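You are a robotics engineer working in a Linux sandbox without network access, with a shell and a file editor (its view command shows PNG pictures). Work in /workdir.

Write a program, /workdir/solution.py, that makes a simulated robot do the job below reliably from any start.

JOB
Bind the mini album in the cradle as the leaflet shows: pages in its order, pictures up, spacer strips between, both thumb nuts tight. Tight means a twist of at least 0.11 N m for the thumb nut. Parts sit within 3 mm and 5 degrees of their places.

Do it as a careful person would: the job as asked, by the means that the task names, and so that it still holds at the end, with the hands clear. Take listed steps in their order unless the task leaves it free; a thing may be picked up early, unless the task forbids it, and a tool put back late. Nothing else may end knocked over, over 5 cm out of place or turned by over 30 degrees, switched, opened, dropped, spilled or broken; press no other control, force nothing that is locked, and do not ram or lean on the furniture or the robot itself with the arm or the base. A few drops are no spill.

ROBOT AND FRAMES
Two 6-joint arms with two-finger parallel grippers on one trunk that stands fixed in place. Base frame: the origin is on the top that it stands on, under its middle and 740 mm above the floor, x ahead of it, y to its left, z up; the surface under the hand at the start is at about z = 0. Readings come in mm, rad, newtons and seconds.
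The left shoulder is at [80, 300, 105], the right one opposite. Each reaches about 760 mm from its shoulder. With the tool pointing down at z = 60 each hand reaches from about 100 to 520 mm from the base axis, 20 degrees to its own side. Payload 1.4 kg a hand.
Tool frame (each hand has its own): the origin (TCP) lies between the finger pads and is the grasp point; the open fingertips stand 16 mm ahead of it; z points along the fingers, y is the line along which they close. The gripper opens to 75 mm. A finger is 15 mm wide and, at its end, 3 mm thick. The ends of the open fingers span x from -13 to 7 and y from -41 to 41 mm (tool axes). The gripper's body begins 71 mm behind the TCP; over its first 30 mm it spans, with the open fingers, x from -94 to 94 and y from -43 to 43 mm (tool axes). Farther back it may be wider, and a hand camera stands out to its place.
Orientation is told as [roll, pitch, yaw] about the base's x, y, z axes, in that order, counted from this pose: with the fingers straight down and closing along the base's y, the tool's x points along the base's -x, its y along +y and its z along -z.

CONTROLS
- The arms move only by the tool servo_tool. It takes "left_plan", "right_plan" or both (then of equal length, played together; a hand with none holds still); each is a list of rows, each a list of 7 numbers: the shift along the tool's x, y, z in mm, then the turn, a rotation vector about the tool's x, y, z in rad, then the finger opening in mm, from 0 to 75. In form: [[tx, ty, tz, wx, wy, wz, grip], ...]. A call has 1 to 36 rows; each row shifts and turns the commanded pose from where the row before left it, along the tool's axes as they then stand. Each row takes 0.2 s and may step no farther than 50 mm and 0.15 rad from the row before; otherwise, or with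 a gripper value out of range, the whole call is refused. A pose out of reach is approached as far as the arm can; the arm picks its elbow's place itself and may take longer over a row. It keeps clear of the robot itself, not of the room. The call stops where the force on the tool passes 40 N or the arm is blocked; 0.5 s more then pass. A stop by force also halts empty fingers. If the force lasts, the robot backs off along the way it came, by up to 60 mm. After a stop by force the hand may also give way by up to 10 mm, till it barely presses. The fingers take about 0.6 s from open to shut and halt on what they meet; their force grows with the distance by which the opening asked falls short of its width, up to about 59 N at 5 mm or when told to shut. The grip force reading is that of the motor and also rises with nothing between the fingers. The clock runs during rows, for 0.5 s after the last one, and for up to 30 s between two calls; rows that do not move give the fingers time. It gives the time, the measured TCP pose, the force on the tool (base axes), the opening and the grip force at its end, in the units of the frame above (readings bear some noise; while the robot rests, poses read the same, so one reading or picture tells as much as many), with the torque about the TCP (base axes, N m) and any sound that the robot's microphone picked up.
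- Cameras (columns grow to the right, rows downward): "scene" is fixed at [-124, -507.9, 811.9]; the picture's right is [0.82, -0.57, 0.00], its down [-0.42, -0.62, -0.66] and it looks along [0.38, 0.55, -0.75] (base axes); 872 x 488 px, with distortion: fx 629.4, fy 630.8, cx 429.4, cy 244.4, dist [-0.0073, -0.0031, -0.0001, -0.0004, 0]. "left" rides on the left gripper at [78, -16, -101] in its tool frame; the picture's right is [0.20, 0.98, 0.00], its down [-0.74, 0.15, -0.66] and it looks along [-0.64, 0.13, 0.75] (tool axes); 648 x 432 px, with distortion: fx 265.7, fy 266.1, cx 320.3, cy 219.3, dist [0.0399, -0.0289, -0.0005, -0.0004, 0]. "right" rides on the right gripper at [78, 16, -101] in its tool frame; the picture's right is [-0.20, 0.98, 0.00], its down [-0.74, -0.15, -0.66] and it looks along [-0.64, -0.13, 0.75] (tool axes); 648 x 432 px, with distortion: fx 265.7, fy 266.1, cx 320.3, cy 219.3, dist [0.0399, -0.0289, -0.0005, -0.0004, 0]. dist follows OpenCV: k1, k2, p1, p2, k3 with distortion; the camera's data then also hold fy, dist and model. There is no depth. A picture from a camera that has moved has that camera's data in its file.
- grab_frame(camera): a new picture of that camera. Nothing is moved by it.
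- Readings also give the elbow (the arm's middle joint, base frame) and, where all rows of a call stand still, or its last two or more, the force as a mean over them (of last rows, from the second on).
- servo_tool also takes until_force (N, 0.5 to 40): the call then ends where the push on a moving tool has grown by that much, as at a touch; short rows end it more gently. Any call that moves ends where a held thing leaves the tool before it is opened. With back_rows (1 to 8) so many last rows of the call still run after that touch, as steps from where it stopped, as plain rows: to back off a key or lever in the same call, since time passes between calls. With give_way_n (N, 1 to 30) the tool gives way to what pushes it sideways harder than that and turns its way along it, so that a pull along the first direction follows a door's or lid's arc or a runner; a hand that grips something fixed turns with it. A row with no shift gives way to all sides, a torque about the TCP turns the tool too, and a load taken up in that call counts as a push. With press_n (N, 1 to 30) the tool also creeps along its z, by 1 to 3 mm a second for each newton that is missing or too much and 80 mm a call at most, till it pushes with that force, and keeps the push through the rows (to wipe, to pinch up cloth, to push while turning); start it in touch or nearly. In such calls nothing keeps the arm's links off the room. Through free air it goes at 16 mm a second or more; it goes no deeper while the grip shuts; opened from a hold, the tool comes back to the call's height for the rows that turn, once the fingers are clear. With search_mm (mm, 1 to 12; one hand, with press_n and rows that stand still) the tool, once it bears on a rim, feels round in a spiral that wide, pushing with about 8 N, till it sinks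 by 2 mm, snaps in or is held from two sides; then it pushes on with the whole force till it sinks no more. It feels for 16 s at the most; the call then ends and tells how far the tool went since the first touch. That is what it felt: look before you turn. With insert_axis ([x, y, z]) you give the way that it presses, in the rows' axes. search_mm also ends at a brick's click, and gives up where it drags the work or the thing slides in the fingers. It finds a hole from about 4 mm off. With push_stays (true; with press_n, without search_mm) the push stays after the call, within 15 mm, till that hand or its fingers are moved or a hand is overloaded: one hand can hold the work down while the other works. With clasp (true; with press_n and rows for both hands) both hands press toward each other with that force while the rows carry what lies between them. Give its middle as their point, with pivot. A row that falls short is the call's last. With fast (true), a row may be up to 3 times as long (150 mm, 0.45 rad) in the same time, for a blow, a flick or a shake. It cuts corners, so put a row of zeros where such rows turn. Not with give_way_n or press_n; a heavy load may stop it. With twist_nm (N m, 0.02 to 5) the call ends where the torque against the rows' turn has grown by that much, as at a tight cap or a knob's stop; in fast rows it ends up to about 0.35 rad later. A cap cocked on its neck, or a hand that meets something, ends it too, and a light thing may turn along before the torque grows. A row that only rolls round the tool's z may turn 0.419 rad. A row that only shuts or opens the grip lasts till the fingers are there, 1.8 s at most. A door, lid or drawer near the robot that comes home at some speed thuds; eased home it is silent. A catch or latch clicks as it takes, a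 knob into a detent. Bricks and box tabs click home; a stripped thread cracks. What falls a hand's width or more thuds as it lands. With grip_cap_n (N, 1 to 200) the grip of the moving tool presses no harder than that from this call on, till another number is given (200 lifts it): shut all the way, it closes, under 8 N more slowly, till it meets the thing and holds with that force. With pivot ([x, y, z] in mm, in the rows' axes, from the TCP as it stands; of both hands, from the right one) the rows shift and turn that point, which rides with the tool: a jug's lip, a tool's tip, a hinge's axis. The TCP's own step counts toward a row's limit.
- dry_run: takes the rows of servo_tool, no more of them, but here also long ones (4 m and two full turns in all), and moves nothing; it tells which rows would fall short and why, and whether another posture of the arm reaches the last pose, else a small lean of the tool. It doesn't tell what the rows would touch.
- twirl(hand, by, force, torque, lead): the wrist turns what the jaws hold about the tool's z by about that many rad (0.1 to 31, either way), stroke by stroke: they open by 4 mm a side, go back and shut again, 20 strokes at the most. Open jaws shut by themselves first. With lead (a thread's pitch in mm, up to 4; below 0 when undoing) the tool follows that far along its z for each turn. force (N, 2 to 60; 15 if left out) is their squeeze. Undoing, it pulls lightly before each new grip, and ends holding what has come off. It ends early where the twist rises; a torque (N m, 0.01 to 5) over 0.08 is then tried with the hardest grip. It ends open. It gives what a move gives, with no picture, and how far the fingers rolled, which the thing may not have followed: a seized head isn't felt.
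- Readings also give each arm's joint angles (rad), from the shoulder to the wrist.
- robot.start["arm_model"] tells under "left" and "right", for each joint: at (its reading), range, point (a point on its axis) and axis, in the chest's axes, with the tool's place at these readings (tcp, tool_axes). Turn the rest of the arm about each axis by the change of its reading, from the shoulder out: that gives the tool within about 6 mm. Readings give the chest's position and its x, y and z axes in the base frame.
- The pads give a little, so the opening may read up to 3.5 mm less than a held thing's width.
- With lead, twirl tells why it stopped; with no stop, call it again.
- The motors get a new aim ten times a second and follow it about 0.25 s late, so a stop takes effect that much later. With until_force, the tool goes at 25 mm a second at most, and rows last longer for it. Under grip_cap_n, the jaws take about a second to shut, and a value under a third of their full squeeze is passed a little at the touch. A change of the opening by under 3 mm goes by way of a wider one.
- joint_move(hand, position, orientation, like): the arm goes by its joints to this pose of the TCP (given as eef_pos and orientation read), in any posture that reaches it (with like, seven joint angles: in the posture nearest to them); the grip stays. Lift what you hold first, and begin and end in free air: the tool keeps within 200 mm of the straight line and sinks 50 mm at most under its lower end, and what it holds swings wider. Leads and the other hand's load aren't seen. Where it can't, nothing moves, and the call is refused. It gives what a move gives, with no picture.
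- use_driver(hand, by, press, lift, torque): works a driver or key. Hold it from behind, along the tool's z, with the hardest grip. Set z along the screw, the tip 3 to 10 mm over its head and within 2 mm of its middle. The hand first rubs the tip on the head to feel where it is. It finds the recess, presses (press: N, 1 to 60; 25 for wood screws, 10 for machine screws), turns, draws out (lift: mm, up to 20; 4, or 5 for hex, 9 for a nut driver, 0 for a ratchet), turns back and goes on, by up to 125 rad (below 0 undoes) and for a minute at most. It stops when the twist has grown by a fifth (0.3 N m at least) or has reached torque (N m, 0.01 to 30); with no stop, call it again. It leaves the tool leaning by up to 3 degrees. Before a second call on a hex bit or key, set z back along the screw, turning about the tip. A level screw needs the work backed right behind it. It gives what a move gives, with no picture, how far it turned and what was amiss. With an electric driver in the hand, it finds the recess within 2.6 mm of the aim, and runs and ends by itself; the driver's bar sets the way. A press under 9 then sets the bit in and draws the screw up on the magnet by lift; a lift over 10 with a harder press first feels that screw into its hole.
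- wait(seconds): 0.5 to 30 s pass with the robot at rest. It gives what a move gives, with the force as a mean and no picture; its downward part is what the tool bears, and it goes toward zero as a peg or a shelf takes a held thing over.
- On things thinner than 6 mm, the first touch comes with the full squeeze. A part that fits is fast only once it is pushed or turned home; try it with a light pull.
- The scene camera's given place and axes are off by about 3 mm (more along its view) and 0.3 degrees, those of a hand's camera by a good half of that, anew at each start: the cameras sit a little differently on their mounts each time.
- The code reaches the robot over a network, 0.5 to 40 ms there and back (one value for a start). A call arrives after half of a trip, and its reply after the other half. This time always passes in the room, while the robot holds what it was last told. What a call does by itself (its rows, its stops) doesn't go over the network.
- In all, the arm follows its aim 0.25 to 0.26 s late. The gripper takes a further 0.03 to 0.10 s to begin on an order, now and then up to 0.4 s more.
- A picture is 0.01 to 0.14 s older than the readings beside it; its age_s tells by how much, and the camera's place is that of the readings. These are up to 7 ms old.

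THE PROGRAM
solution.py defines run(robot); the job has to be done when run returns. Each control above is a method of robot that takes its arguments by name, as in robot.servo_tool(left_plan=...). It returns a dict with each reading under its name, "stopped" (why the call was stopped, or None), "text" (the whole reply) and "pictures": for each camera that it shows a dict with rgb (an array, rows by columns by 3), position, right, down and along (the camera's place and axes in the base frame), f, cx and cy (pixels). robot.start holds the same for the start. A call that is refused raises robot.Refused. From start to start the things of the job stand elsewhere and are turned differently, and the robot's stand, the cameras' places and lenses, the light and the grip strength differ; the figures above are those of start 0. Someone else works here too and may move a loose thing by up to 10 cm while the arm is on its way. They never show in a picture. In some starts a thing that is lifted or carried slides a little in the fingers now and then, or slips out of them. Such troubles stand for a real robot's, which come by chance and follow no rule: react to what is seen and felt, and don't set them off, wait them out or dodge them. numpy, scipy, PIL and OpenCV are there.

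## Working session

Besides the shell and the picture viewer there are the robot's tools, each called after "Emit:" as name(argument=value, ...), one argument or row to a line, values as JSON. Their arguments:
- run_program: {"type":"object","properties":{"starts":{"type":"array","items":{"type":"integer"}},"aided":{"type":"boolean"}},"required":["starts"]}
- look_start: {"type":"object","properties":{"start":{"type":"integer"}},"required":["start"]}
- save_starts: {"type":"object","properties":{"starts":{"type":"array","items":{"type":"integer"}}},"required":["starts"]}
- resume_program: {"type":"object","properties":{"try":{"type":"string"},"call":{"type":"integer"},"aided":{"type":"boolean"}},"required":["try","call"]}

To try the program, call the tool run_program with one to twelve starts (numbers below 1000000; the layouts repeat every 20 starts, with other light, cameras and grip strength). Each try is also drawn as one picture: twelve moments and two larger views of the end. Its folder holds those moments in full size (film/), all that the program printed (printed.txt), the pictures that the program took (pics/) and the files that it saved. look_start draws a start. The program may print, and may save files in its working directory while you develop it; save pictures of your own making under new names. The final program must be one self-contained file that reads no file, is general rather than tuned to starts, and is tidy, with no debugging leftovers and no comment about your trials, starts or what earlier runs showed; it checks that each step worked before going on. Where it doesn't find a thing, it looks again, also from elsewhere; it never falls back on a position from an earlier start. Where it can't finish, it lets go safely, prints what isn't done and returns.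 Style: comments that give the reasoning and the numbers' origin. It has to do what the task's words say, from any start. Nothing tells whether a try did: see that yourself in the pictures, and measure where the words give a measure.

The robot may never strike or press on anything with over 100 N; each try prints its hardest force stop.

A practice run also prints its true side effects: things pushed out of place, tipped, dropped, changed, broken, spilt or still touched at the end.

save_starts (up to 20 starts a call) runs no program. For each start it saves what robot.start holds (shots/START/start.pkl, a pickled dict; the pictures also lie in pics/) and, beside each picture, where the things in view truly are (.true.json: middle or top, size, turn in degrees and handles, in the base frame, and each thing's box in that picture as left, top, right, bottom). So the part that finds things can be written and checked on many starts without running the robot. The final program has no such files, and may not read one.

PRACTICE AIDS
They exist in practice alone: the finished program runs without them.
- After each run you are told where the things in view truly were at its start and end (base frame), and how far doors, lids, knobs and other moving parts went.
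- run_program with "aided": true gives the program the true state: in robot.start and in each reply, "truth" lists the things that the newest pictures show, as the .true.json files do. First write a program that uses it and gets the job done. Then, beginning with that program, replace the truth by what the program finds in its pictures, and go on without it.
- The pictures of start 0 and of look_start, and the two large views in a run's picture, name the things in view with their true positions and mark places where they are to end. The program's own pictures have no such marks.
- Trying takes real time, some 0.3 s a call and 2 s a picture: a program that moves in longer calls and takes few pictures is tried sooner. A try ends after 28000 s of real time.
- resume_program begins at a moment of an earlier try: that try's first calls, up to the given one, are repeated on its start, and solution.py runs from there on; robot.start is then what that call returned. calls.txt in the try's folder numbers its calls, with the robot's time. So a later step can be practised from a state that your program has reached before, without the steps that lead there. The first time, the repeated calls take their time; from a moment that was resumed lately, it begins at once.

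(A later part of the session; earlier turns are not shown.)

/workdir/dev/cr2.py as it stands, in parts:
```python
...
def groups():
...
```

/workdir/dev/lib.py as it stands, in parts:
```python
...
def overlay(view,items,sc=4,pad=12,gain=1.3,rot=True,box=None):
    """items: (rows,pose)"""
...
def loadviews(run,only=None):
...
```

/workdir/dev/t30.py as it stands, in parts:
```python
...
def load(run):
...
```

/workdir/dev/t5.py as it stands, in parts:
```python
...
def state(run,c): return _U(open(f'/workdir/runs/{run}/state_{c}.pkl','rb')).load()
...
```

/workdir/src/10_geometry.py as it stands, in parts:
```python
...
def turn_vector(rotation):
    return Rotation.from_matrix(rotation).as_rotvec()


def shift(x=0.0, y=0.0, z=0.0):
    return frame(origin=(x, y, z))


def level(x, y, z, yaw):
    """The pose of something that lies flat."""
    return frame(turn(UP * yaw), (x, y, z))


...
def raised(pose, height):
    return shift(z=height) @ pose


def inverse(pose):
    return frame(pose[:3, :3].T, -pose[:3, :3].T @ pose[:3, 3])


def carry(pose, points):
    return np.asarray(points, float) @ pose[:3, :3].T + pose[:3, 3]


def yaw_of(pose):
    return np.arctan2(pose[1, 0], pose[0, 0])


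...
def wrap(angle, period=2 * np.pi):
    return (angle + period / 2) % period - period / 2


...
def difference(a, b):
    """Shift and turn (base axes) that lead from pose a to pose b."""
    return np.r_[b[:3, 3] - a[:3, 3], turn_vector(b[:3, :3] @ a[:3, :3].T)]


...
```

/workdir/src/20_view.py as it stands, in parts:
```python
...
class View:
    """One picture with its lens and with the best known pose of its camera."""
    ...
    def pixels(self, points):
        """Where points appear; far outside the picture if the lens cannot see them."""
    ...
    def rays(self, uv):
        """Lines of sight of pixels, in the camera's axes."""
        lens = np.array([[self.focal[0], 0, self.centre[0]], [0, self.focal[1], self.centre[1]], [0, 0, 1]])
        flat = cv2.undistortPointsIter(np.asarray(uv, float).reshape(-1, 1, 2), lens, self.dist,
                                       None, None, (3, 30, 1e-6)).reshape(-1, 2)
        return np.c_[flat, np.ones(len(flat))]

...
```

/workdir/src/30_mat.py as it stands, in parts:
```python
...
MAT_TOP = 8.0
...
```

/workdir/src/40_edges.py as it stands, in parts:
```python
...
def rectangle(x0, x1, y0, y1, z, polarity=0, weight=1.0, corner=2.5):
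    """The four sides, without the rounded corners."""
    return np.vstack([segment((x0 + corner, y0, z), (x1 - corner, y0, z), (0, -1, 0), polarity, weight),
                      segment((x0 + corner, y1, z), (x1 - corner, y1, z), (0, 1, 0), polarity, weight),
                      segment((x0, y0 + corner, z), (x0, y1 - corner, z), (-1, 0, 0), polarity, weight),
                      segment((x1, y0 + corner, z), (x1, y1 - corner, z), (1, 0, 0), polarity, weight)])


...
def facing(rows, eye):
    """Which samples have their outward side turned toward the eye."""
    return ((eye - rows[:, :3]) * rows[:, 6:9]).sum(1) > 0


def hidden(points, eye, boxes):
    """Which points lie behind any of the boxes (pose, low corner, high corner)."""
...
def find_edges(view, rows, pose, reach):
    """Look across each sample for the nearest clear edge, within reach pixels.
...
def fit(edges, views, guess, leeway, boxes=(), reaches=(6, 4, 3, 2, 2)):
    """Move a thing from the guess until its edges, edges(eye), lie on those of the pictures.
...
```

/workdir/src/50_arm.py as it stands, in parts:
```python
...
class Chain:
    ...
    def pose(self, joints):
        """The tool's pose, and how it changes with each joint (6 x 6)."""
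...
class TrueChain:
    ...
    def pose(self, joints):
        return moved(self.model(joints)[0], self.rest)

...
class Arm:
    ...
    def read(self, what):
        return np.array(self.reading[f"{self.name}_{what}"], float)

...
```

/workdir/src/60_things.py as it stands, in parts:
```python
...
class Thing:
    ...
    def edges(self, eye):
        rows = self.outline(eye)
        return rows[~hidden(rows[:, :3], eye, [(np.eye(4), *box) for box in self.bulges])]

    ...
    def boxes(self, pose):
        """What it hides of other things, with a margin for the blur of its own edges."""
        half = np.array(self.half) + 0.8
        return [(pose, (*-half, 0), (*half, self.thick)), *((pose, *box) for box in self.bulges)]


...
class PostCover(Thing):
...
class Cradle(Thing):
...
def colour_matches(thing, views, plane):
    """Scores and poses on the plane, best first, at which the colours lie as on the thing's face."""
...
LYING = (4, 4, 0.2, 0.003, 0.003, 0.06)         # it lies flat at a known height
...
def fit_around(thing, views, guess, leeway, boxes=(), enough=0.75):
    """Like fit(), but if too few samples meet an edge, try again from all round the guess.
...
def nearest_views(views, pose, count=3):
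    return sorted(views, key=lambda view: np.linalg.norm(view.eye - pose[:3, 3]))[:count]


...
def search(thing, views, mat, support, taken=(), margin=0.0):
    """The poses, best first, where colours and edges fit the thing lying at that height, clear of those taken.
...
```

```bash
cd /workdir; export PYTHONPATH=$PYTHONPATH:/workdir/dev; cat > /tmp/a4.py <<'E'
from t5 import *
from PIL import Image
D=pickle.load(open('/tmp/v201.pkl','rb')); V={}
for n,d in D.items():
    v=View.__new__(View); vars(v).update(d); V[n]=v
W=loadviews('054_start201'); mat=W[-1].mat
job=state('054_start201',51); print('054 cradle',job.cradle.pose[:3,3],np.degrees(yaw_of(job.cradle.pose)))
c=Cradle(); pc=PostCover()
S=[V[n] for n in (5,7,9,12,14,16)]
p=search(c,S,mat,MAT_TOP)[0]; print('search',p[:3,3],np.degrees(yaw_of(p)))
# reference: all views without the cover in the way
ref=fit(c.edges,S+[V[n] for n in (75,77,79)],p,LYING); print('ref',ref.pose[:3,3],np.degrees(yaw_of(ref.pose)),ref.share)
for v in S: 
    r=fit(c.edges,[v],ref.pose,LYING); print(v.n,r.share,r.count,difference(ref.pose,r.pose)*[1,1,1,57,57,57])
w=W[15]; inh=w.in_hand
alb=ref.pose@level(0,0,24,np.pi)
ims=[]
for n in (33,35,37,39,41,43,45,47,49,51,53,55,57,59,61,63,65,82,84,86,88,90,92):
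    v=V[n]; tool=v.pose@inverse(v.mount)
    r=fit_around(pc,[v],tool@inh,pc.slip,enough=0.85); inh=inverse(tool)@r.pose
    rel=inverse(alb)@r.pose
    rc=fit_around(c,[v],p,(4,4,.05,.001,.001,.06),pc.boxes(r.pose))
    print(n,'%.2f'%r.share,'ends',carry(rel,pc.leads).ravel()-[-57,0,0,57,0,0],'inhand',inh[:3,3],np.degrees(turn_vector(inh[:3,:3]@W[15].in_hand[:3,:3].T)),'| cradle %.2f %d'%(rc.share,rc.count),(inverse(alb)@rc.pose)[:2,3],'%.2f'%np.degrees(wrap(yaw_of(rc.pose)-yaw_of(ref.pose))))
    if n in(33,45,65):
        rows=c.edges(carry(inverse(rc.pose),v.eye)); rows=rows[~hidden(carry(rc.pose,rows[:,:3]),v.eye,pc.boxes(r.pose))]
        ims.append(overlay(v,[(rows,rc.pose),(pc.edges(carry(inverse(r.pose),v.eye)),r.pose)],sc=2,gain=1.6,box=(150,10,560,320)))
v=S[2]; ims.append(overlay(v,[(c.edges(carry(inverse(ref.pose),v.eye)),ref.pose)],sc=2,gain=1.3,box=(150,10,560,320)))
Image.fromarray(np.vstack([np.hstack(ims[:2]),np.hstack(ims[2:])])).save('/tmp/a4.png')
E
python /tmp/a4.py
```

```text
054 cradle [248.35  68.1    7.99] 171.65621572859942
search [248.87  68.02   7.97] 171.73439823238456
ref [248.8   68.23   8.07] 171.6227276710841 0.7295719844357976
5 0.0 0 [0. 0. 0. 0. 0. 0.]
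7 0.8292682926829268 205 [ 0.44 -0.76  0.    0.    0.    0.4 ]
9 0.7370242214532872 289 [ 0.05 -0.5   0.05  0.    0.    0.2 ]
12 0.0 0 [0. 0. 0. 0. 0. 0.]
14 0.7643979057591623 191 [-0.04 -0.13  0.   -0.    0.01  0.02]
16 0.7286585365853658 328 [-0.11  0.25  0.16 -0.   -0.02  0.01]
33 0.85 ends [  1.78 -64.83  37.71   1.77 -65.19  37.33] inhand [-1.01  0.22  6.54] [-0.34 -0.03  0.  ] | cradle 0.80 163 [-0.44 -0.23] 0.01
35 0.88 ends [ 1.9  -0.6  14.6   1.9  -0.42 15.11] inhand [-1.51  0.17  6.92] [-0.23 -0.12  0.03] | cradle 0.60 168 [-0.37 -0.08] 0.01
37 0.91 ends [-0.07 -1.25  7.53 -0.08 -1.09  8.15] inhand [-1.68  0.14  6.98] [-0.21 -0.23  0.05] | cradle 0.66 178 [-0.44 -0.01] 0.07
39 0.91 ends [ 0.07 -0.09  8.47  0.07  0.07  8.95] inhand [-1.68  0.12  7.09] [-0.16 -0.14  0.06] | cradle 0.69 169 [-0.43 -0.06] 0.04
41 0.91 ends [-0.66 -0.24  8.04 -0.67 -0.01  8.6 ] inhand [-1.65  0.14  6.99] [-0.2  -0.21  0.05] | cradle 0.64 175 [-0.49 -0.02] 0.06
43 0.81 ends [-1.9  -0.7   5.07 -1.96 -0.43  1.42] inhand [-0.81  0.19  6.43] [-0.28  1.85 -0.02] | cradle 0.72 199 [-0.36 -0.05] 0.07
45 0.82 ends [-2.05 -0.67  5.47 -2.15 -0.42  0.78] inhand [-0.71  0.23  6.18] [-0.45  2.38 -0.01] | cradle 0.77 200 [-0.35 -0.08] 0.01
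47 0.84 ends [-2.01 -0.47  5.52 -2.01 -0.72  4.66] inhand [-1.59  0.14  6.53] [-0.31  2.79  0.08] | cradle 0.75 172 [-0.38  0.04] 0.15
49 0.84 ends [-1.43  1.05  7.65 -1.43  0.74  7.53] inhand [-1.56  0.13  6.67] [-0.3   2.55  0.12] | cradle 0.70 167 [-0.44 -0.07] 0.08
51 0.84 ends [-1.34  1.13  8.06 -1.34  0.79  7.9 ] inhand [-1.56  0.11  6.69] [-0.27  2.56  0.12] | cradle 0.63 164 [-0.43 -0.07] 0.11
53 0.88 ends [0.94 0.71 9.15 0.94 0.74 8.99] inhand [-1.52  0.14  6.67] [-0.31  2.6   0.12] | cradle 0.73 161 [-0.41 -0.06] 0.07
55 0.90 ends [ 0.14 -1.47  6.59  0.14 -1.34  6.11] inhand [-1.59  0.14  6.76] [-0.28  2.58  0.07] | cradle 0.73 193 [-0.42 -0.03] 0.08
57 0.88 ends [ 0.68 -0.11  8.81  0.68  0.02  8.56] inhand [-1.57  0.14  6.76] [-0.27  2.58  0.07] | cradle 0.69 167 [-0.41  0.01] 0.06
59 0.88 ends [ 0.32 -0.58  7.73  0.32 -0.4   7.55] inhand [-1.59  0.15  6.72] [-0.3   2.5   0.06] | cradle 0.73 168 [-0.43  0.05] 0.09
61 0.88 ends [-0.56 -0.28  8.4  -0.56  0.15  8.21] inhand [-1.58  0.14  6.71] [-0.31  2.52  0.08] | cradle 0.68 169 [-0.48  0.02] 0.09
63 0.90 ends [-0.94 -0.97  5.13 -1.04 -0.55  0.38] inhand [-1.54  0.14  6.48] [-0.27  4.79  0.08] | cradle 0.74 199 [-0.38 -0.05] 0.05
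65 0.87 ends [-2.5  -0.8   6.16 -2.5  -0.72  5.61] inhand [-0.42  0.33  5.69] [-0.71  4.93  0.12] | cradle 0.73 172 [-0.42 -0.01] 0.09
82 0.88 ends [ -2.63 -68.34  31.47  -2.65 -68.26  33.28] inhand [-0.17  0.28 14.02] [-0.03  3.65  0.13] | cradle 0.86 177 [-0.5  -0.21] 0.07
84 0.86 ends [-1.11 -0.9  15.37 -1.12 -1.4  16.6 ] inhand [-0.85  0.15 14.65] [0.25 3.61 0.19] | cradle 0.65 164 [-0.44 -0.03] 0.08
86 0.92 ends [-0.73 -0.27  8.12 -0.73 -0.81  9.28] inhand [-1.    0.11 14.78] [0.35 3.6  0.21] | cradle 0.72 172 [-0.49 -0.04] 0.06
88 0.91 ends [-0.55 -0.18  7.17 -0.55 -0.44  8.28] inhand [-1.04  0.11 14.77] [0.34 3.59 0.22] | cradle 0.71 178 [-0.51 -0.09] -0.01
90 0.88 ends [-0.71 -0.4   0.9  -0.73 -0.45  3.  ] inhand [-1.02  0.25 14.08] [0.09 3.11 0.13] | cradle 0.77 207 [-0.4  -0.07] 0.04
92 0.88 ends [-0.46 -0.45 -0.29 -0.46 -0.58  0.24] inhand [-1.2   0.09 14.79] [0.35 3.55 0.19] | cradle 0.76 231 [-0.4  -0.03] 0.04
```

View /tmp/a4.png

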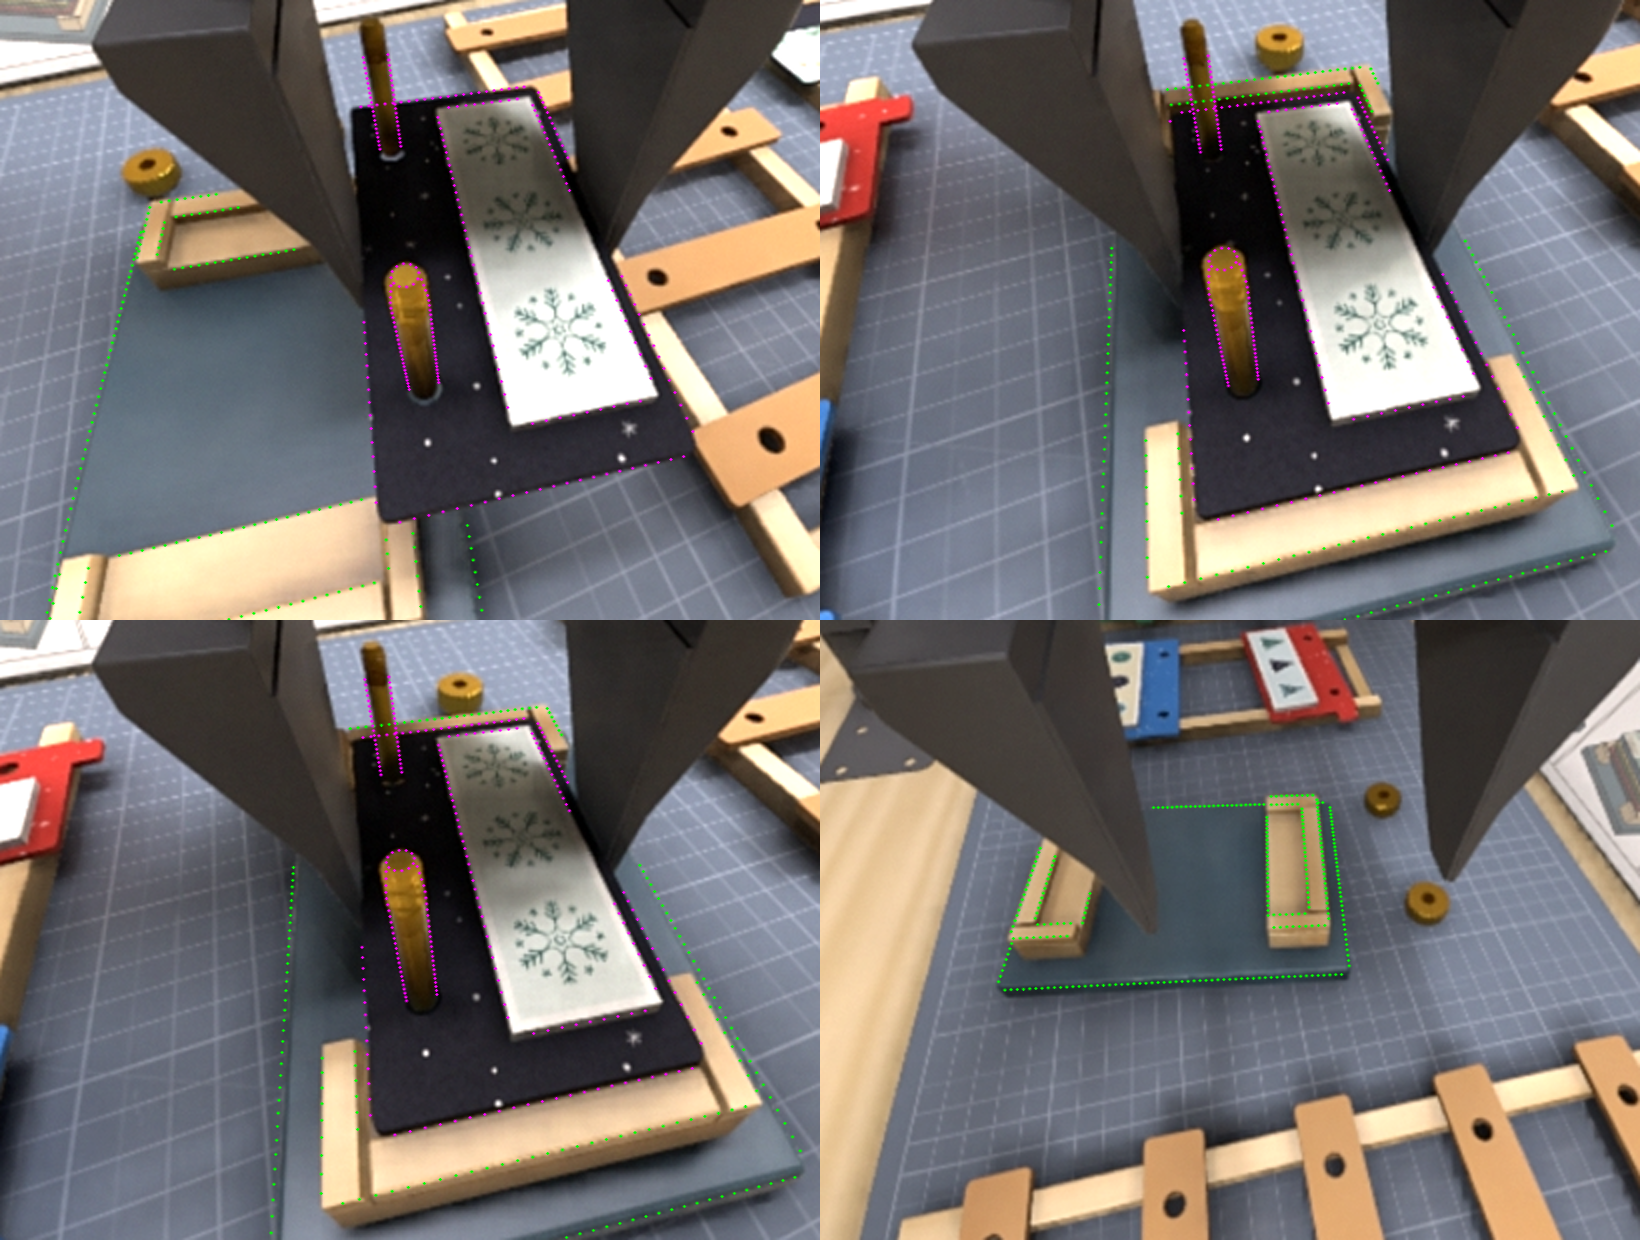

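```bash
cd /workdir; cat > dev/margins.py <<'E'
import glob,re,sys,collections,numpy as np
D=collections.defaultdict(list)
for run in sys.argv[1:]:
    for f in sorted(glob.glob(f'/workdir/runs/{run}_start*/notes.txt')):
        tag=f.split('/')[-2]; seen=collections.Counter()
        for l in open(f):
            m=re.match(r'#(\d+) c(\d+) \d+s (.*)',l)
            if not m: continue
            i,c,t=m.groups()
            kind=lambda n:'page' if 'page' in n else n
            if k:=re.match(r'search (.*?) (\d\.\d\d) ',t):
                seen[i,k[1]]+=1
                if k[1]=='cradle' and seen[i,k[1]]>1: continue
                D['search '+kind(k[1])].append((float(k[2]),tag,i))
            elif k:=re.match(r'(lying|held) (.*?) (True|False) (\d\.\d\d) (\d+)',t): D[k[1]+' '+kind(k[2])].append((float(k[4]),tag,i))
            elif k:=re.match(r'cradle (\d\.\d\d) (\d+)',t): D['cradle'].append((float(k[1]),tag,i))
            elif k:=re.match(r'album (True|False) (\d\.\d\d)',t): D['album'].append((float(k[2]),tag,i))
            elif k:=re.match(r'seated (\d\.\d\d)',t): D['seated'].append((float(k[1]),tag,i))
            elif k:=re.match(r'nut (True|False) \d (\d\.\d\d)',t): D['nut'].append((float(k[2]),tag,i))
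for k,v in sorted(D.items()):
    v.sort(); a=np.array([x[0] for x in v]); print(f'{k:24s} n={len(v):5d} med {np.median(a):.2f} p5 {np.percentile(a,5):.2f} low',' '.join(f'{x[0]:.2f}@{x[1].replace("_start","/")}#{x[2]}' for x in v[:5]))
E
python dev/margins.py 047 048 049 051 052 054; grep -l "None)" runs/0{47,48,49,51,52,54}_start*/notes.txt | while read f; do grep -m1 found $f | grep -o "('[a-z ]*', None)" | tr '\n' ' ' | sed "s|^|$f |"; echo; done | grep None
```

```text
album                    n=  694 med 0.90 p5 0.81 low 0.21@047/79#203 0.25@047/79#214 0.26@047/79#196 0.68@049/165#32 0.72@047/61#29
cradle                   n=   95 med 0.81 p5 0.55 low 0.32@047/79#209 0.33@047/79#202 0.36@047/79#190 0.48@051/172#67 0.51@051/172#60
held page                n= 1610 med 0.94 p5 0.87 low 0.36@051/172#54 0.38@051/172#38 0.43@051/172#45 0.43@051/172#71 0.44@051/172#61
held patterned cover     n=  399 med 0.92 p5 0.87 low 0.83@048/66#149 0.84@049/161#145 0.85@049/169#128 0.85@051/180#146 0.85@052/191#155
held post cover          n=  517 med 0.84 p5 0.71 low 0.62@047/79#22 0.66@048/79#16 0.68@047/59#18 0.68@047/79#15 0.68@047/79#24
held spacer strip        n= 2142 med 0.98 p5 0.87 low 0.69@047/79#144 0.71@047/79#149 0.72@047/59#123 0.72@047/79#147 0.72@047/79#172
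held thumb nut           n=  680 med 0.83 p5 0.70 low 0.43@049/165#172 0.46@049/165#174 0.50@049/165#173 0.50@052/183#155 0.52@048/95#155
lying page               n=  734 med 0.97 p5 0.91 low 0.86@048/95#64 0.87@047/75#77 0.88@047/62#66 0.89@047/62#65 0.89@049/167#72
lying patterned cover    n=  182 med 0.92 p5 0.89 low 0.85@052/183#137 0.86@048/67#141 0.87@052/183#138 0.87@052/191#150 0.88@048/66#148
lying post cover         n=  196 med 0.88 p5 0.83 low 0.80@048/59#13 0.80@051/180#12 0.80@051/180#13 0.81@052/191#12 0.82@047/59#13
lying spacer strip       n=  944 med 0.99 p5 0.95 low 0.90@048/60#78 0.91@049/169#98 0.91@052/184#57 0.92@047/64#133 0.92@047/79#131
lying thumb nut          n=  539 med 0.89 p5 0.70 low 0.25@047/73#145 0.33@048/79#213 0.36@052/188#148 0.42@048/66#158 0.45@051/176#177
nut                      n= 4214 med 0.91 p5 0.82 low 0.33@049/165#175 0.50@049/167#175 0.58@052/183#190 0.68@052/183#181 0.68@052/183#191
search cradle            n=   62 med 0.86 p5 0.69 low 0.67@047/79#8 0.67@051/172#8 0.69@048/79#8 0.69@048/92#8 0.69@052/192#8
search page              n=  279 med 0.97 p5 0.94 low 0.82@051/172#44 0.85@051/172#60 0.91@051/172#44 0.91@054/211#20 0.93@048/60#8
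search patterned cover   n=   87 med 0.95 p5 0.75 low 0.72@047/72#178 0.73@054/211#8 0.74@049/168#8 0.74@051/174#8 0.75@047/79#158
search post cover        n=   63 med 0.90 p5 0.82 low 0.81@047/59#8 0.81@049/170#8 0.82@049/161#8 0.82@052/191#8 0.83@047/76#8
search spacer strip      n=  356 med 0.99 p5 0.93 low 0.63@051/172#67 0.65@051/172#60 0.65@051/172#67 0.66@051/172#60 0.73@048/99#8
search thumb nut         n=  172 med 0.96 p5 0.92 low 0.79@051/172#44 0.88@054/211#8 0.89@047/79#158 0.90@048/79#8 0.90@054/211#20
seated                   n=  645 med 0.91 p5 0.81 low 0.75@052/191#60 0.76@051/167#84 0.77@051/180#29 0.77@052/191#21 0.78@049/168#20
runs/054_start211/notes.txt ('green page', None) 
```

```bash
cd /workdir; export PYTHONPATH=$PYTHONPATH:/workdir/dev; grep -H -m1 "search cradle" runs/0{47,48,49,51,52,54}_start*/notes.txt | awk '{split($1,a,"[_/]"); s=substr(a[3],6); print s%20, s, $6}' | sort -n | awk '{l[$1]=l[$1]" "$2":"$3} END{for(k in l) print k,l[k]}' | sort -n; echo; grep -H -E "s cradle " runs/0{47,48,49,51,52,54}_start*/notes.txt | awk '{split($1,a,"[_/]"); s=substr(a[3],6); if(!(a[2] s in seen)){seen[a[2] s]=1; print s%20, s, $5}}' | sort -n | awk '{l[$1]=l[$1]" "$2":"$3} END{for(k in l) print k,l[k]}' | sort -n
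cat > /tmp/a5.py <<'E'
from t5 import *
from PIL import Image
ims=[]
for run in ('052_start192','048_start79','054_start211'):
    V=loadviews(run,set(range(3,9))); S=[v for v in V if v is not None and v.sure]; mat=S[0].mat
    c=Cradle(); p=search(c,S,mat,MAT_TOP)[0]
    row=[]
    for v in nearest_views(S,p):
        rows=c.edges(carry(inverse(p),v.eye)); rows,normal,found,steep=find_edges(v,rows,p,2)
        uv=v.pixels(carry(p,rows[:,:3])); err=((uv-found)*normal).sum(1); met=(abs(err)<.9)&(steep>2)
        base=rows[:,10]<.5
        print(run,v.index,'base %.2f (%d; weak %.2f)'%(met[base].mean(),base.sum(),(steep[base]<=2).mean()),'walls %.2f (%d; weak %.2f)'%(met[~base].mean(),(~base).sum(),(steep[~base]<=2).mean()))
        im=overlay(v,[(rows[met],p),(rows[~met],p)],sc=3,gain=1.2)
        row.append(cv2.resize(im,None,fx=(f:=min(520/im.shape[1],420/im.shape[0])),fy=f,interpolation=cv2.INTER_AREA))
    ims.append(np.hstack([np.pad(i,((0,420-i.shape[0]),(0,520-i.shape[1]),(0,0))) for i in row]))
Image.fromarray(np.vstack(ims)).save('/tmp/a5.png')
E
python /tmp/a5.py
```

```text
0  160:0.75 180:0.91 60:0.76 60:0.78
1  161:0.73 181:0.70 201:0.72 61:0.75 81:0.72
2  162:0.92 182:0.88 62:0.88
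3  163:0.92 183:0.89 63:0.93
4  164:0.86 184:0.91 64:0.78
5  165:0.88 165:0.89 185:0.91 65:0.90
6  166:0.92 186:0.90 66:0.88
7  167:0.94 167:0.94 187:0.91 67:0.92
8  168:0.91 188:0.91
9  169:0.79 189:0.94 69:0.91
10  170:0.86 190:0.92
11  171:0.94 191:0.91 211:0.92
12  172:0.67 172:0.72 192:0.69 72:0.75 72:0.75 92:0.69
13  173:0.82 73:0.82 93:0.72
14  174:0.88
15  175:0.72 75:0.72 95:0.70
16  176:0.92 76:0.84
17  177:0.91
18  178:0.87
19  179:0.74 59:0.73 59:0.73 79:0.67 79:0.69 99:0.73

0  160:0.81 180:0.87 60:0.80
1  161:0.85 181:0.84 201:0.78 61:0.78 81:0.91
2  162:0.89 182:0.95 62:0.86
3  163:0.86 183:0.89 63:0.87
4  164:0.90 184:0.91 64:0.87
5  165:0.75 165:0.78 185:0.80 65:0.83
6  166:0.90 186:0.87 66:0.86
7  167:0.90 167:0.91 187:0.91 67:0.94
8  168:0.81 188:0.91
9  169:0.78 189:0.95 69:0.81
10  170:0.77 190:0.93
11  171:0.81 191:0.88 211:0.83
12  172:0.84 172:0.87 192:0.92 72:0.82 72:0.85 92:0.94
13  173:0.94 73:0.92 93:0.86
14  174:0.77
15  175:0.77 75:0.88 95:0.80
16  176:0.89 76:0.91
17  177:0.86
18  178:0.81
19  179:0.79 59:0.72 59:0.77 79:0.77 79:0.77 99:0.80
052_start192 5 base 0.45 (128; weak 0.01) walls 0.92 (171; weak 0.04)
052_start192 8 base 0.25 (150; weak 0.21) walls 0.99 (187; weak 0.00)
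052_start192 4 base 0.47 (96; weak 0.00) walls 0.85 (105; weak 0.01)
048_start79 8 base 0.18 (119; weak 0.26) walls 0.99 (212; weak 0.00)
048_start79 5 base 0.29 (116; weak 0.12) walls 0.95 (168; weak 0.02)
048_start79 7 base 0.32 (92; weak 0.09) walls 0.99 (106; weak 0.01)
054_start211 8 base 0.75 (93; weak 0.15) walls 1.00 (113; weak 0.00)
054_start211 7 base 0.87 (135; weak 0.04) walls 0.97 (147; weak 0.00)
054_start211 5 base 0.97 (78; weak 0.01) walls 0.93 (74; weak 0.00)
```

View /tmp/a5.png

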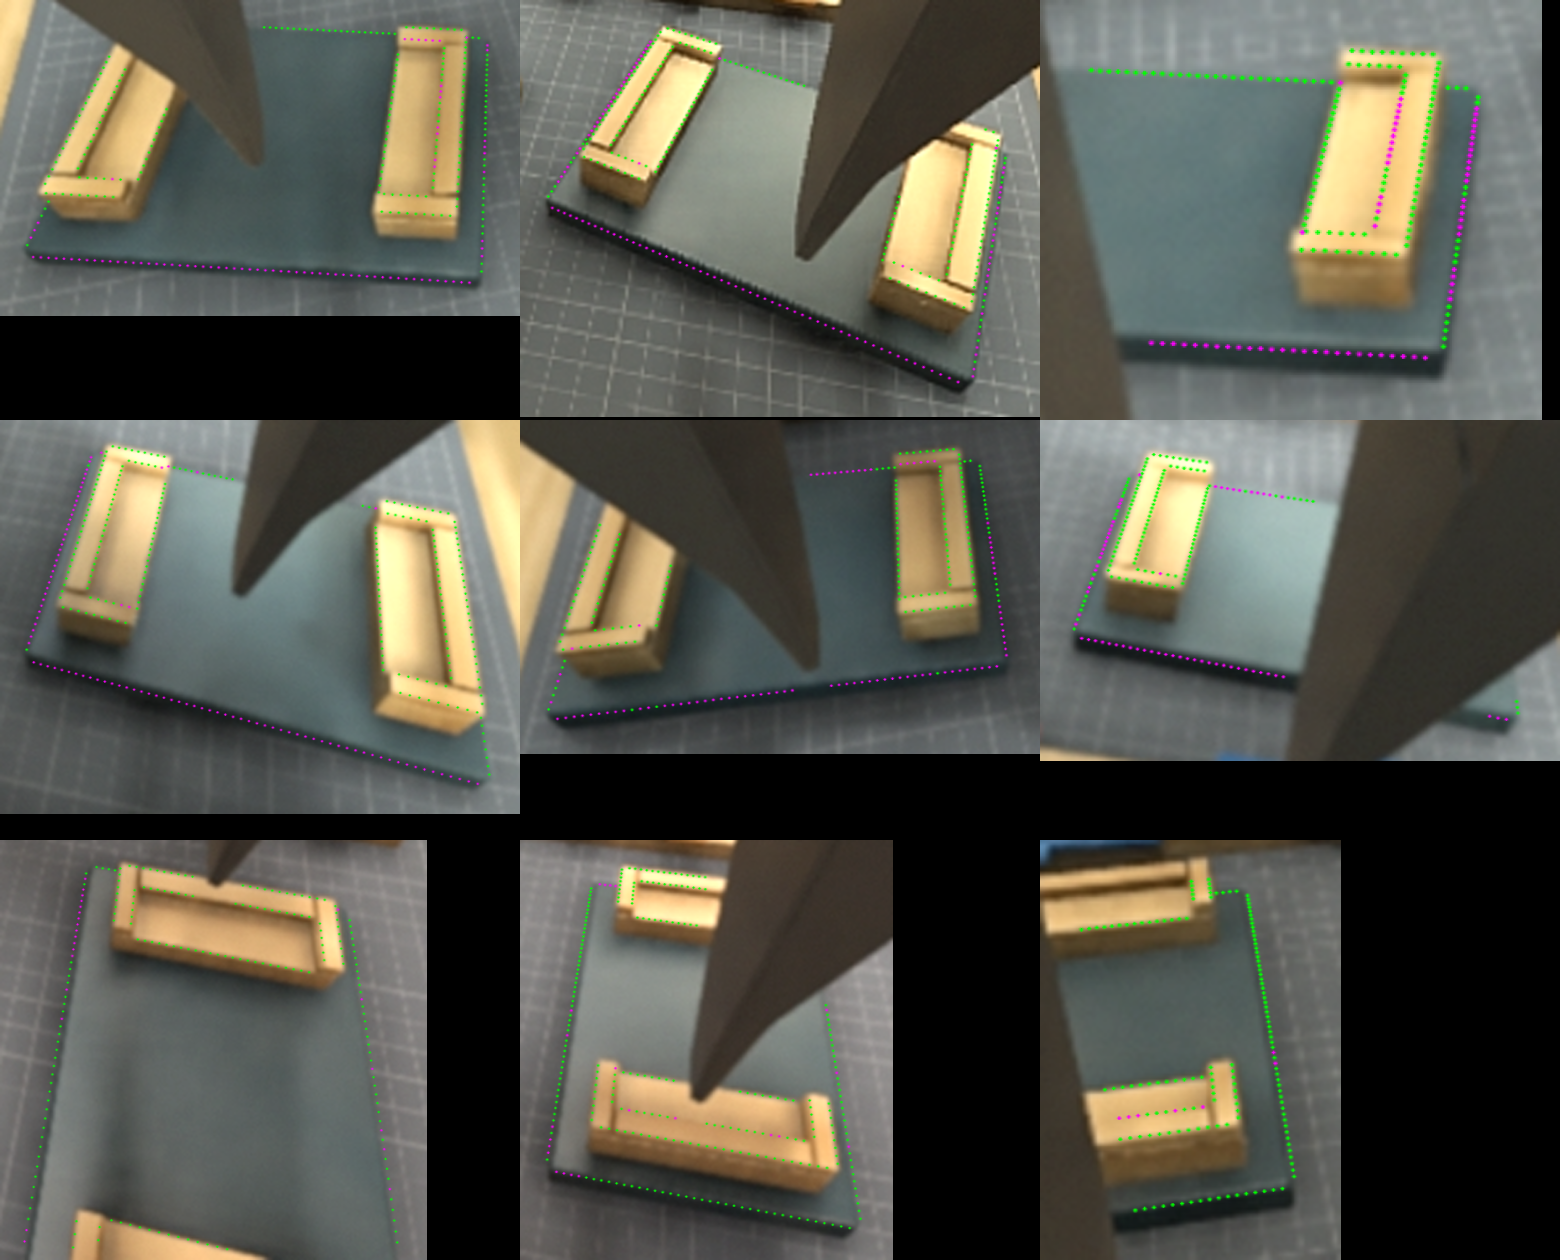

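```bash
cd /workdir; export PYTHONPATH=$PYTHONPATH:/workdir/dev; cat > /tmp/a6.py <<'E'
from t5 import *
import os
runs=[os.path.basename(d) for r in ('047','048','049','051','052','054') for d in sorted(glob.glob(f'/workdir/runs/{r}_start*')) if os.path.exists(d+'/views00.pkl')]
runs=[r for r in runs if r not in('051_start172',)]
out={}
for run in runs:
    L=pickle.load(open(f'/workdir/runs/{run}/views00.pkl','rb'))
    idx=[k for k,d in enumerate(L) if d['where'].startswith('survey')][:6]
    so=[k for k,d in enumerate(L) if d['where']=='see_held<set_on' and d['load']=='post cover'][:1]
    if len(idx)<6 or not so: continue
    V=[]
    for k in idx+so:
        d=dict(L[k]); d.pop('truth'); d['index']=k; V.append(d)
    t=L[idx[-1]]['truth']; t=t['things'] if isinstance(t,dict) else t
    out[run]=V
pickle.dump(out,open('/tmp/cradle_views.pkl','wb')); print(len(out))
E
python /tmp/a6.py
cat > dev/cradle_data.py <<'E'
from t5 import *
def mk(d):
    v=View.__new__(View); v.rgb=cv2.imdecode(d['rgb'],1).astype(np.float32); v.soft=cv2.GaussianBlur(v.rgb,(0,0),.6); v.size=np.array(v.rgb.shape[1::-1])
    v.focal,v.centre,v.dist=d['lens']; v.free=np.unpackbits(d['free']).reshape(v.rgb.shape[:2])
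    for a in d:
        if a not in('rgb','lens','free'): setattr(v,a,d[a])
    return v
def each():
    for run,L in pickle.load(open('/tmp/cradle_views.pkl','rb')).items():
        V=[mk(d) for d in L]
        yield run,[v for v in V[:6] if v.sure],V[6]
E
cat > /tmp/a7.py <<'E'
from cradle_data import *
c=Cradle(); rec=[]; poses={}
for run,S,h in each():
    p=search(c,S,S[0].mat,MAT_TOP)[0]; poses[run]=p
    for v in nearest_views(S,p):
        eye=carry(inverse(p),v.eye)
        rows=c.edges(eye); rows=rows[rows[:,10]<.5]
        rows,normal,found,steep=find_edges(v,rows,p,3)
        if not len(rows): continue
        way=v.rays(found)@(inverse(p)@v.pose)[:3,:3].T
        spot=eye+way*((10-eye[2])/way[:,2])[:,None]
        off=((spot-rows[:,:3])*rows[:,6:9]).sum(1); slant=((eye-rows[:,:3])*rows[:,6:9]).sum(1)/(eye[2]-10)
        rec+=list(np.c_[np.abs(rows[:,6])>.5,slant,off,steep][steep>3])
pickle.dump(poses,open('/tmp/cradle_poses.pkl','wb'))
R=np.array(rec)
for end in (0,1):
    print('ends' if end else 'long sides')
    for a,b in zip(np.arange(-1.8,1.2,.2),np.arange(-1.6,1.4,.2)):
        m=(R[:,0]==end)&(R[:,1]>=a)&(R[:,1]<b)
        if m.sum()>30: print('  slant %.1f..%.1f n=%d'%(a,b,m.sum()),np.percentile(R[m,2],[10,25,50,75,90]))
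E
time python /tmp/a7.py
```

```text
60
long sides
  slant -1.6..-1.4 n=265 [-0.96 -0.35  0.18  0.98  2.44]
  slant -1.4..-1.2 n=180 [-0.44 -0.01  0.55  1.31  5.75]
  slant -1.2..-1.0 n=165 [-1.36 -1.   -0.64 -0.1   0.88]
  slant -1.0..-0.8 n=464 [-1.26 -0.95 -0.57 -0.04  0.6 ]
  slant -0.8..-0.6 n=70 [-0.51 -0.19  0.14  0.39  0.81]
  slant -0.6..-0.4 n=2788 [-1.49 -0.79 -0.45 -0.21  0.04]
  slant -0.4..-0.2 n=207 [-0.81 -0.65 -0.48 -0.29  0.08]
  slant -0.2..-0.0 n=5933 [-2.46 -0.89 -0.41 -0.15  0.07]
  slant 0.2..0.4 n=489 [-2.21 -1.66 -1.31  1.31  1.59]
  slant 0.4..0.6 n=1724 [-2.5  -2.22 -1.79 -1.41 -1.15]
  slant 0.8..1.0 n=594 [-2.58 -2.26 -2.   -1.61  0.93]
ends
  slant -1.8..-1.6 n=50 [-1.31  1.37  2.53  3.21  4.01]
  slant -1.2..-1.0 n=271 [0.63 1.23 1.71 2.5  3.21]
  slant -0.8..-0.6 n=81 [-0.57 -0.1   0.44  0.73  1.04]
  slant -0.6..-0.4 n=344 [-1.1  -0.91 -0.62  0.52  1.01]
  slant -0.4..-0.2 n=1102 [-2.24 -1.46  0.25  0.76  0.98]
  slant -0.2..-0.0 n=955 [-1.15 -0.9   0.38  0.76  1.  ]
  slant -0.0..0.2 n=302 [-1.53 -1.07  0.76  1.75  1.9 ]
  slant 0.2..0.4 n=2280 [-0.79 -0.55 -0.34 -0.13  0.01]
  slant 0.4..0.6 n=703 [-0.68 -0.49 -0.31 -0.13  0.02]
  slant 0.8..1.0 n=753 [-1.15 -0.95 -0.67 -0.45 -0.23]
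real	1m1.356s
user	1m1.212s
sys	0m0.320s
```

```bash
cd /workdir; export PYTHONPATH=$PYTHONPATH:/workdir/dev; cat > /tmp/a8.py <<'E'
from cradle_data import *
class New(Cradle):
    def outline(self,eye):
        rows=Cradle.outline(self,eye); rows=rows[rows[:,10]>.5]
        base=rectangle(-75.2,75.2,-50.3,50.3,10,weight=.1)
        base[:,:3]-=1.2*base[:,6:9]*facing(base,eye)[:,None]
        return np.vstack([base,rows])
class Walls(Cradle):
    def outline(self,eye):
        rows=Cradle.outline(self,eye); return rows[rows[:,10]>.5]
poses=pickle.load(open('/tmp/cradle_poses.pkl','rb')); pc=PostCover(); res={k:[] for k in('old','new','walls')}
rng=np.random.default_rng(0)
for run,S,h in each():
    p=poses[run]; near=nearest_views(S,p); boxes=pc.boxes(h.tool@h.in_hand); base=None
    offs=[level(*(rng.uniform(8,30)*np.array([np.cos(a),np.sin(a)])),0,rng.normal(0,.2)) for a in rng.uniform(0,6.3,2)]
    for name,c in (('old',Cradle()),('new',New()),('walls',Walls())):
        a=fit_around(c,near,p@shift(1,-1),LYING); b=fit_around(c,[h],a.pose,(4,4,.05,.001,.001,.06),boxes)
        base=base or (a,b)
        wrong=max(r.share for r in (fit(c.edges,[h],p@o,(4,4,.05,.001,.001,.06),boxes) for o in offs) if np.linalg.norm((r.pose-p)[:2,3])>3) if 1 else 0
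        res[name].append([a.share,a.count,b.share,b.count,wrong,*(inverse(base[1].pose)@b.pose)[:2,3],np.linalg.norm((a.pose-b.pose)[:2,3])])
for k,r in res.items():
    print(k,'(search share, count, held share, count, wrong share, dx, dy, survey vs held)'); print(np.percentile(r,[0,5,50,95,100],axis=0))
E
time python /tmp/a8.py
```

```text
old (search share, count, held share, count, wrong share, dx, dy, survey vs held)
[[  0.67 640.     0.7  144.     0.16   0.     0.     0.07]
 [  0.69 705.5    0.75 158.     0.23   0.     0.     0.11]
 [  0.87 738.     0.84 189.5    0.3    0.     0.     0.25]
 [  0.94 839.05   0.94 197.25   0.46   0.     0.     0.59]
 [  0.94 849.     0.95 203.     0.69   0.     0.     6.66]]
new (search share, count, held share, count, wrong share, dx, dy, survey vs held)
[[  0.76 645.     0.67 146.     0.17  -0.01  -0.11   0.05]
 [  0.8  707.55   0.74 159.     0.23  -0.01  -0.08   0.11]
 [  0.92 742.     0.82 190.     0.29   0.    -0.03   0.28]
 [  0.95 844.25   0.94 198.2    0.42   0.01   0.     0.58]
 [  0.96 858.     0.98 204.     0.58   0.04   0.01   0.77]]
walls (search share, count, held share, count, wrong share, dx, dy, survey vs held)
[[  0.87 318.     0.83  91.     0.2   -0.01  -0.05   0.06]
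 [  0.92 346.55   0.88  98.8    0.24  -0.01  -0.05   0.11]
 [  0.96 381.     0.98 105.5    0.33   0.    -0.01   0.26]
 [  0.98 486.05   1.   116.1    0.55   0.01   0.01   0.6 ]
 [  0.99 493.     1.   131.     0.84   0.02   0.02   6.62]]
real	0m34.402s
user	0m34.208s
sys	0m0.324s
```

```bash
cd /workdir; export PYTHONPATH=$PYTHONPATH:/workdir/dev; cat > /tmp/a9.py <<'E'
exec(open('/tmp/a8.py').read().split("rng=")[0])
for run,S,h in each():
    p=poses[run]; near=nearest_views(S,p); boxes=pc.boxes(h.tool@h.in_hand)
    c=New(); a=fit_around(c,near,p@shift(1,-1),LYING); b=fit_around(c,[h],a.pose,(4,4,.05,.001,.001,.06),boxes)
    if np.linalg.norm((b.pose-p)[:2,3])>1:
        print(run,'p',p[:3,3],'new',a.pose[:3,3],a.share,'held',b.pose[:3,3],b.share)
        for name,c in (('old',Cradle()),('new',New()),('walls',Walls())):
            for g in (p,b.pose):
                r=fit(c.edges,near,g,LYING); r2=fit(c.edges,[h],g,LYING,boxes); print(name,r.pose[:3,3],'%.2f'%r.share,r2.pose[:3,3],'%.2f'%r2.share)
        print([(round(float(s),2),q[:2,3]) for s,q in colour_matches(Cradle(),S,raised(S[0].mat,22))])
        import os; os.system(f'grep -E "cradle" /workdir/runs/{run}/notes.txt | head -4')
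E
time python /tmp/a9.py
```

```text
#8 c16 19s search cradle 0.72 0.72 [-0.04 -0.24 0.11 -0.39 0.32 0.14]
#15 c33 66s cradle 0.88 181 [-1.96 6.19 -0. 0. -0.01 -0.12]
#8 c16 19s search cradle 0.70 0.71 [-0.01 -0.33 0.21 -0.45 0.41 0.18]
#16 c35 63s cradle 0.80 181 [-1.72 6.31 -0. 0. -0. -0.27]
047_start75 p [233.81  45.99   8.08] new [232.52  51.86   8.08] 0.9184652278177458 held [231.82  52.17   8.08] 0.8066298342541437
old [233.8   45.94   8.12] 0.72 [233.08  46.39   8.1 ] 0.61
old [232.53  51.79   8.1 ] 0.72 [231.83  52.19   8.08] 0.88
new [233.79  45.95   8.12] 0.66 [233.11  46.36   8.09] 0.62
new [232.52  51.83   8.09] 0.91 [231.87  52.13   8.07] 0.81
walls [233.8   45.96   8.11] 0.90 [233.12  46.35   8.09] 0.65
walls [232.53  51.8    8.1 ] 0.99 [231.86  52.16   8.07] 0.84
[(0.54, array([234.28,  44.85]))]
048_start95 p [235.51  45.16   8.15] new [234.21  51.1    8.14] 0.9132530120481928 held [233.74  51.44   8.14] 0.7513812154696132
old [235.51  45.09   8.21] 0.70 [234.97  45.63   8.11] 0.58
old [234.21  51.03   8.16] 0.73 [233.75  51.44   8.1 ] 0.80
new [235.51  45.14   8.21] 0.65 [234.95  45.61   8.11] 0.60
new [234.21  51.08   8.15] 0.92 [233.77  51.4    8.09] 0.73
walls [235.52  45.11   8.21] 0.87 [234.96  45.62   8.11] 0.75
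walls [234.21  51.04   8.15] 0.96 [233.77  51.42   8.09] 0.89
[(0.52, array([235.91,  44.17]))]
real	0m12.987s
user	0m12.858s
sys	0m0.311s
```

```bash
cd /workdir; export PYTHONPATH=$PYTHONPATH:/workdir/dev; cat > /tmp/a10.py <<'E'
exec(open('/tmp/a8.py').read().split("rng=")[0])
def variant(X,Y,inset,graze,spacing):
    class V(Cradle):
        def outline(self,eye):
            rows=Cradle.outline(self,eye); rows=rows[rows[:,10]>.5]
            base=rectangle(-X,X,-Y,Y,10,weight=.1*spacing)[::spacing]
            slant=((eye-base[:,:3])*base[:,6:9]).sum(1)/eye[2]
            base[:,:3]-=inset*base[:,6:9]*(slant>0)[:,None]
            return np.vstack([base[(slant<graze[0])|(slant>graze[1])],rows])
    return V()
VS={'old':Cradle(),'new':variant(75.2,50.3,1.2,(0,0),1),'a':variant(75.1,50.2,1.0,(0,0),1),'b':variant(75.1,50.2,1.0,(0,.25),1),'c':variant(75.1,50.2,1.0,(-.15,.25),1),'d':variant(75.1,50.2,1.0,(0,.25),2),'e':variant(75,50,1.0,(0,.25),1)}
res={k:[] for k in VS}; L=(4,4,.05,.001,.001,.06); good={}
for run,S,h in each():
    p=poses[run]; near=nearest_views(S,p); boxes=pc.boxes(h.tool@h.in_hand)
    p=good[run]=fit_around(New(),near,p,LYING,enough=1).pose
    for name,c in VS.items():
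        a=fit(c.edges,near,p,LYING); b=fit(c.edges,[h],p,L,boxes); w=[]
        for views,bx,lee in((near,(),LYING),([h],boxes,L)):
            w.append(max([0]+[r.share for r in (fit(c.edges,views,p@shift(*o),lee,bx) for o in((0,6),(0,-6),(8,0),(-8,0))) if np.linalg.norm((r.pose-p)[:2,3])>2]))
        res[name].append([a.share,w[0],a.share-w[0],b.share,w[1],b.share-w[1],b.count])
pickle.dump(good,open('/tmp/cradle_good.pkl','wb'))
for k,r in res.items():
    print(k,'survey right, wrong, gap; held right, wrong, gap, count'); print(np.percentile(r,[0,5,50,100],axis=0))
E
time python /tmp/a10.py
```

```text
old survey right, wrong, gap; held right, wrong, gap, count
[[  0.67   0.61   0.01   0.7    0.52   0.09 144.  ]
 [  0.7    0.63   0.02   0.75   0.54   0.12 158.  ]
 [  0.87   0.69   0.18   0.85   0.66   0.2  189.5 ]
 [  0.94   0.74   0.25   0.95   0.78   0.27 203.  ]]
new survey right, wrong, gap; held right, wrong, gap, count
[[  0.76   0.61   0.12   0.67   0.51   0.08 146.  ]
 [  0.8    0.62   0.14   0.73   0.59   0.08 159.  ]
 [  0.91   0.69   0.22   0.82   0.67   0.16 190.  ]
 [  0.96   0.83   0.29   0.97   0.78   0.29 204.  ]]
a survey right, wrong, gap; held right, wrong, gap, count
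[[  0.76   0.6    0.12   0.64   0.51   0.06 146.  ]
 [  0.78   0.6    0.13   0.71   0.58   0.08 159.  ]
 [  0.91   0.68   0.22   0.81   0.66   0.15 190.  ]
 [  0.96   0.82   0.29   0.97   0.77   0.27 204.  ]]
b survey right, wrong, gap; held right, wrong, gap, count
[[  0.76   0.6   -0.03   0.74   0.58   0.05 133.  ]
 [  0.78   0.62   0.05   0.77   0.61   0.1  138.  ]
 [  0.91   0.72   0.19   0.96   0.7    0.23 146.  ]
 [  0.96   0.82   0.27   1.     0.8    0.35 192.  ]]
c survey right, wrong, gap; held right, wrong, gap, count
[[  0.85   0.66   0.07   0.76   0.59   0.08 133.  ]
 [  0.86   0.7    0.1    0.78   0.65   0.12 138.  ]
 [  0.93   0.77   0.15   0.96   0.76   0.18 145.5 ]
 [  0.97   0.84   0.24   1.     0.82   0.35 181.  ]]
d survey right, wrong, gap; held right, wrong, gap, count
[[  0.81   0.64   0.01   0.8    0.62   0.11 114.  ]
 [  0.83   0.68   0.06   0.82   0.66   0.11 118.8 ]
 [  0.92   0.76   0.15   0.97   0.78   0.18 127.  ]
 [  0.97   0.86   0.27   1.     0.85   0.27 161.  ]]
e survey right, wrong, gap; held right, wrong, gap, count
[[  0.75   0.58  -0.03   0.66   0.59   0.01 133.  ]
 [  0.76   0.61   0.04   0.75   0.6    0.05 138.  ]
 [  0.89   0.72   0.18   0.89   0.7    0.17 146.  ]
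 [  0.95   0.83   0.27   0.97   0.8    0.29 192.  ]]
real	3m9.205s
user	3m9.010s
sys	0m0.288s
```

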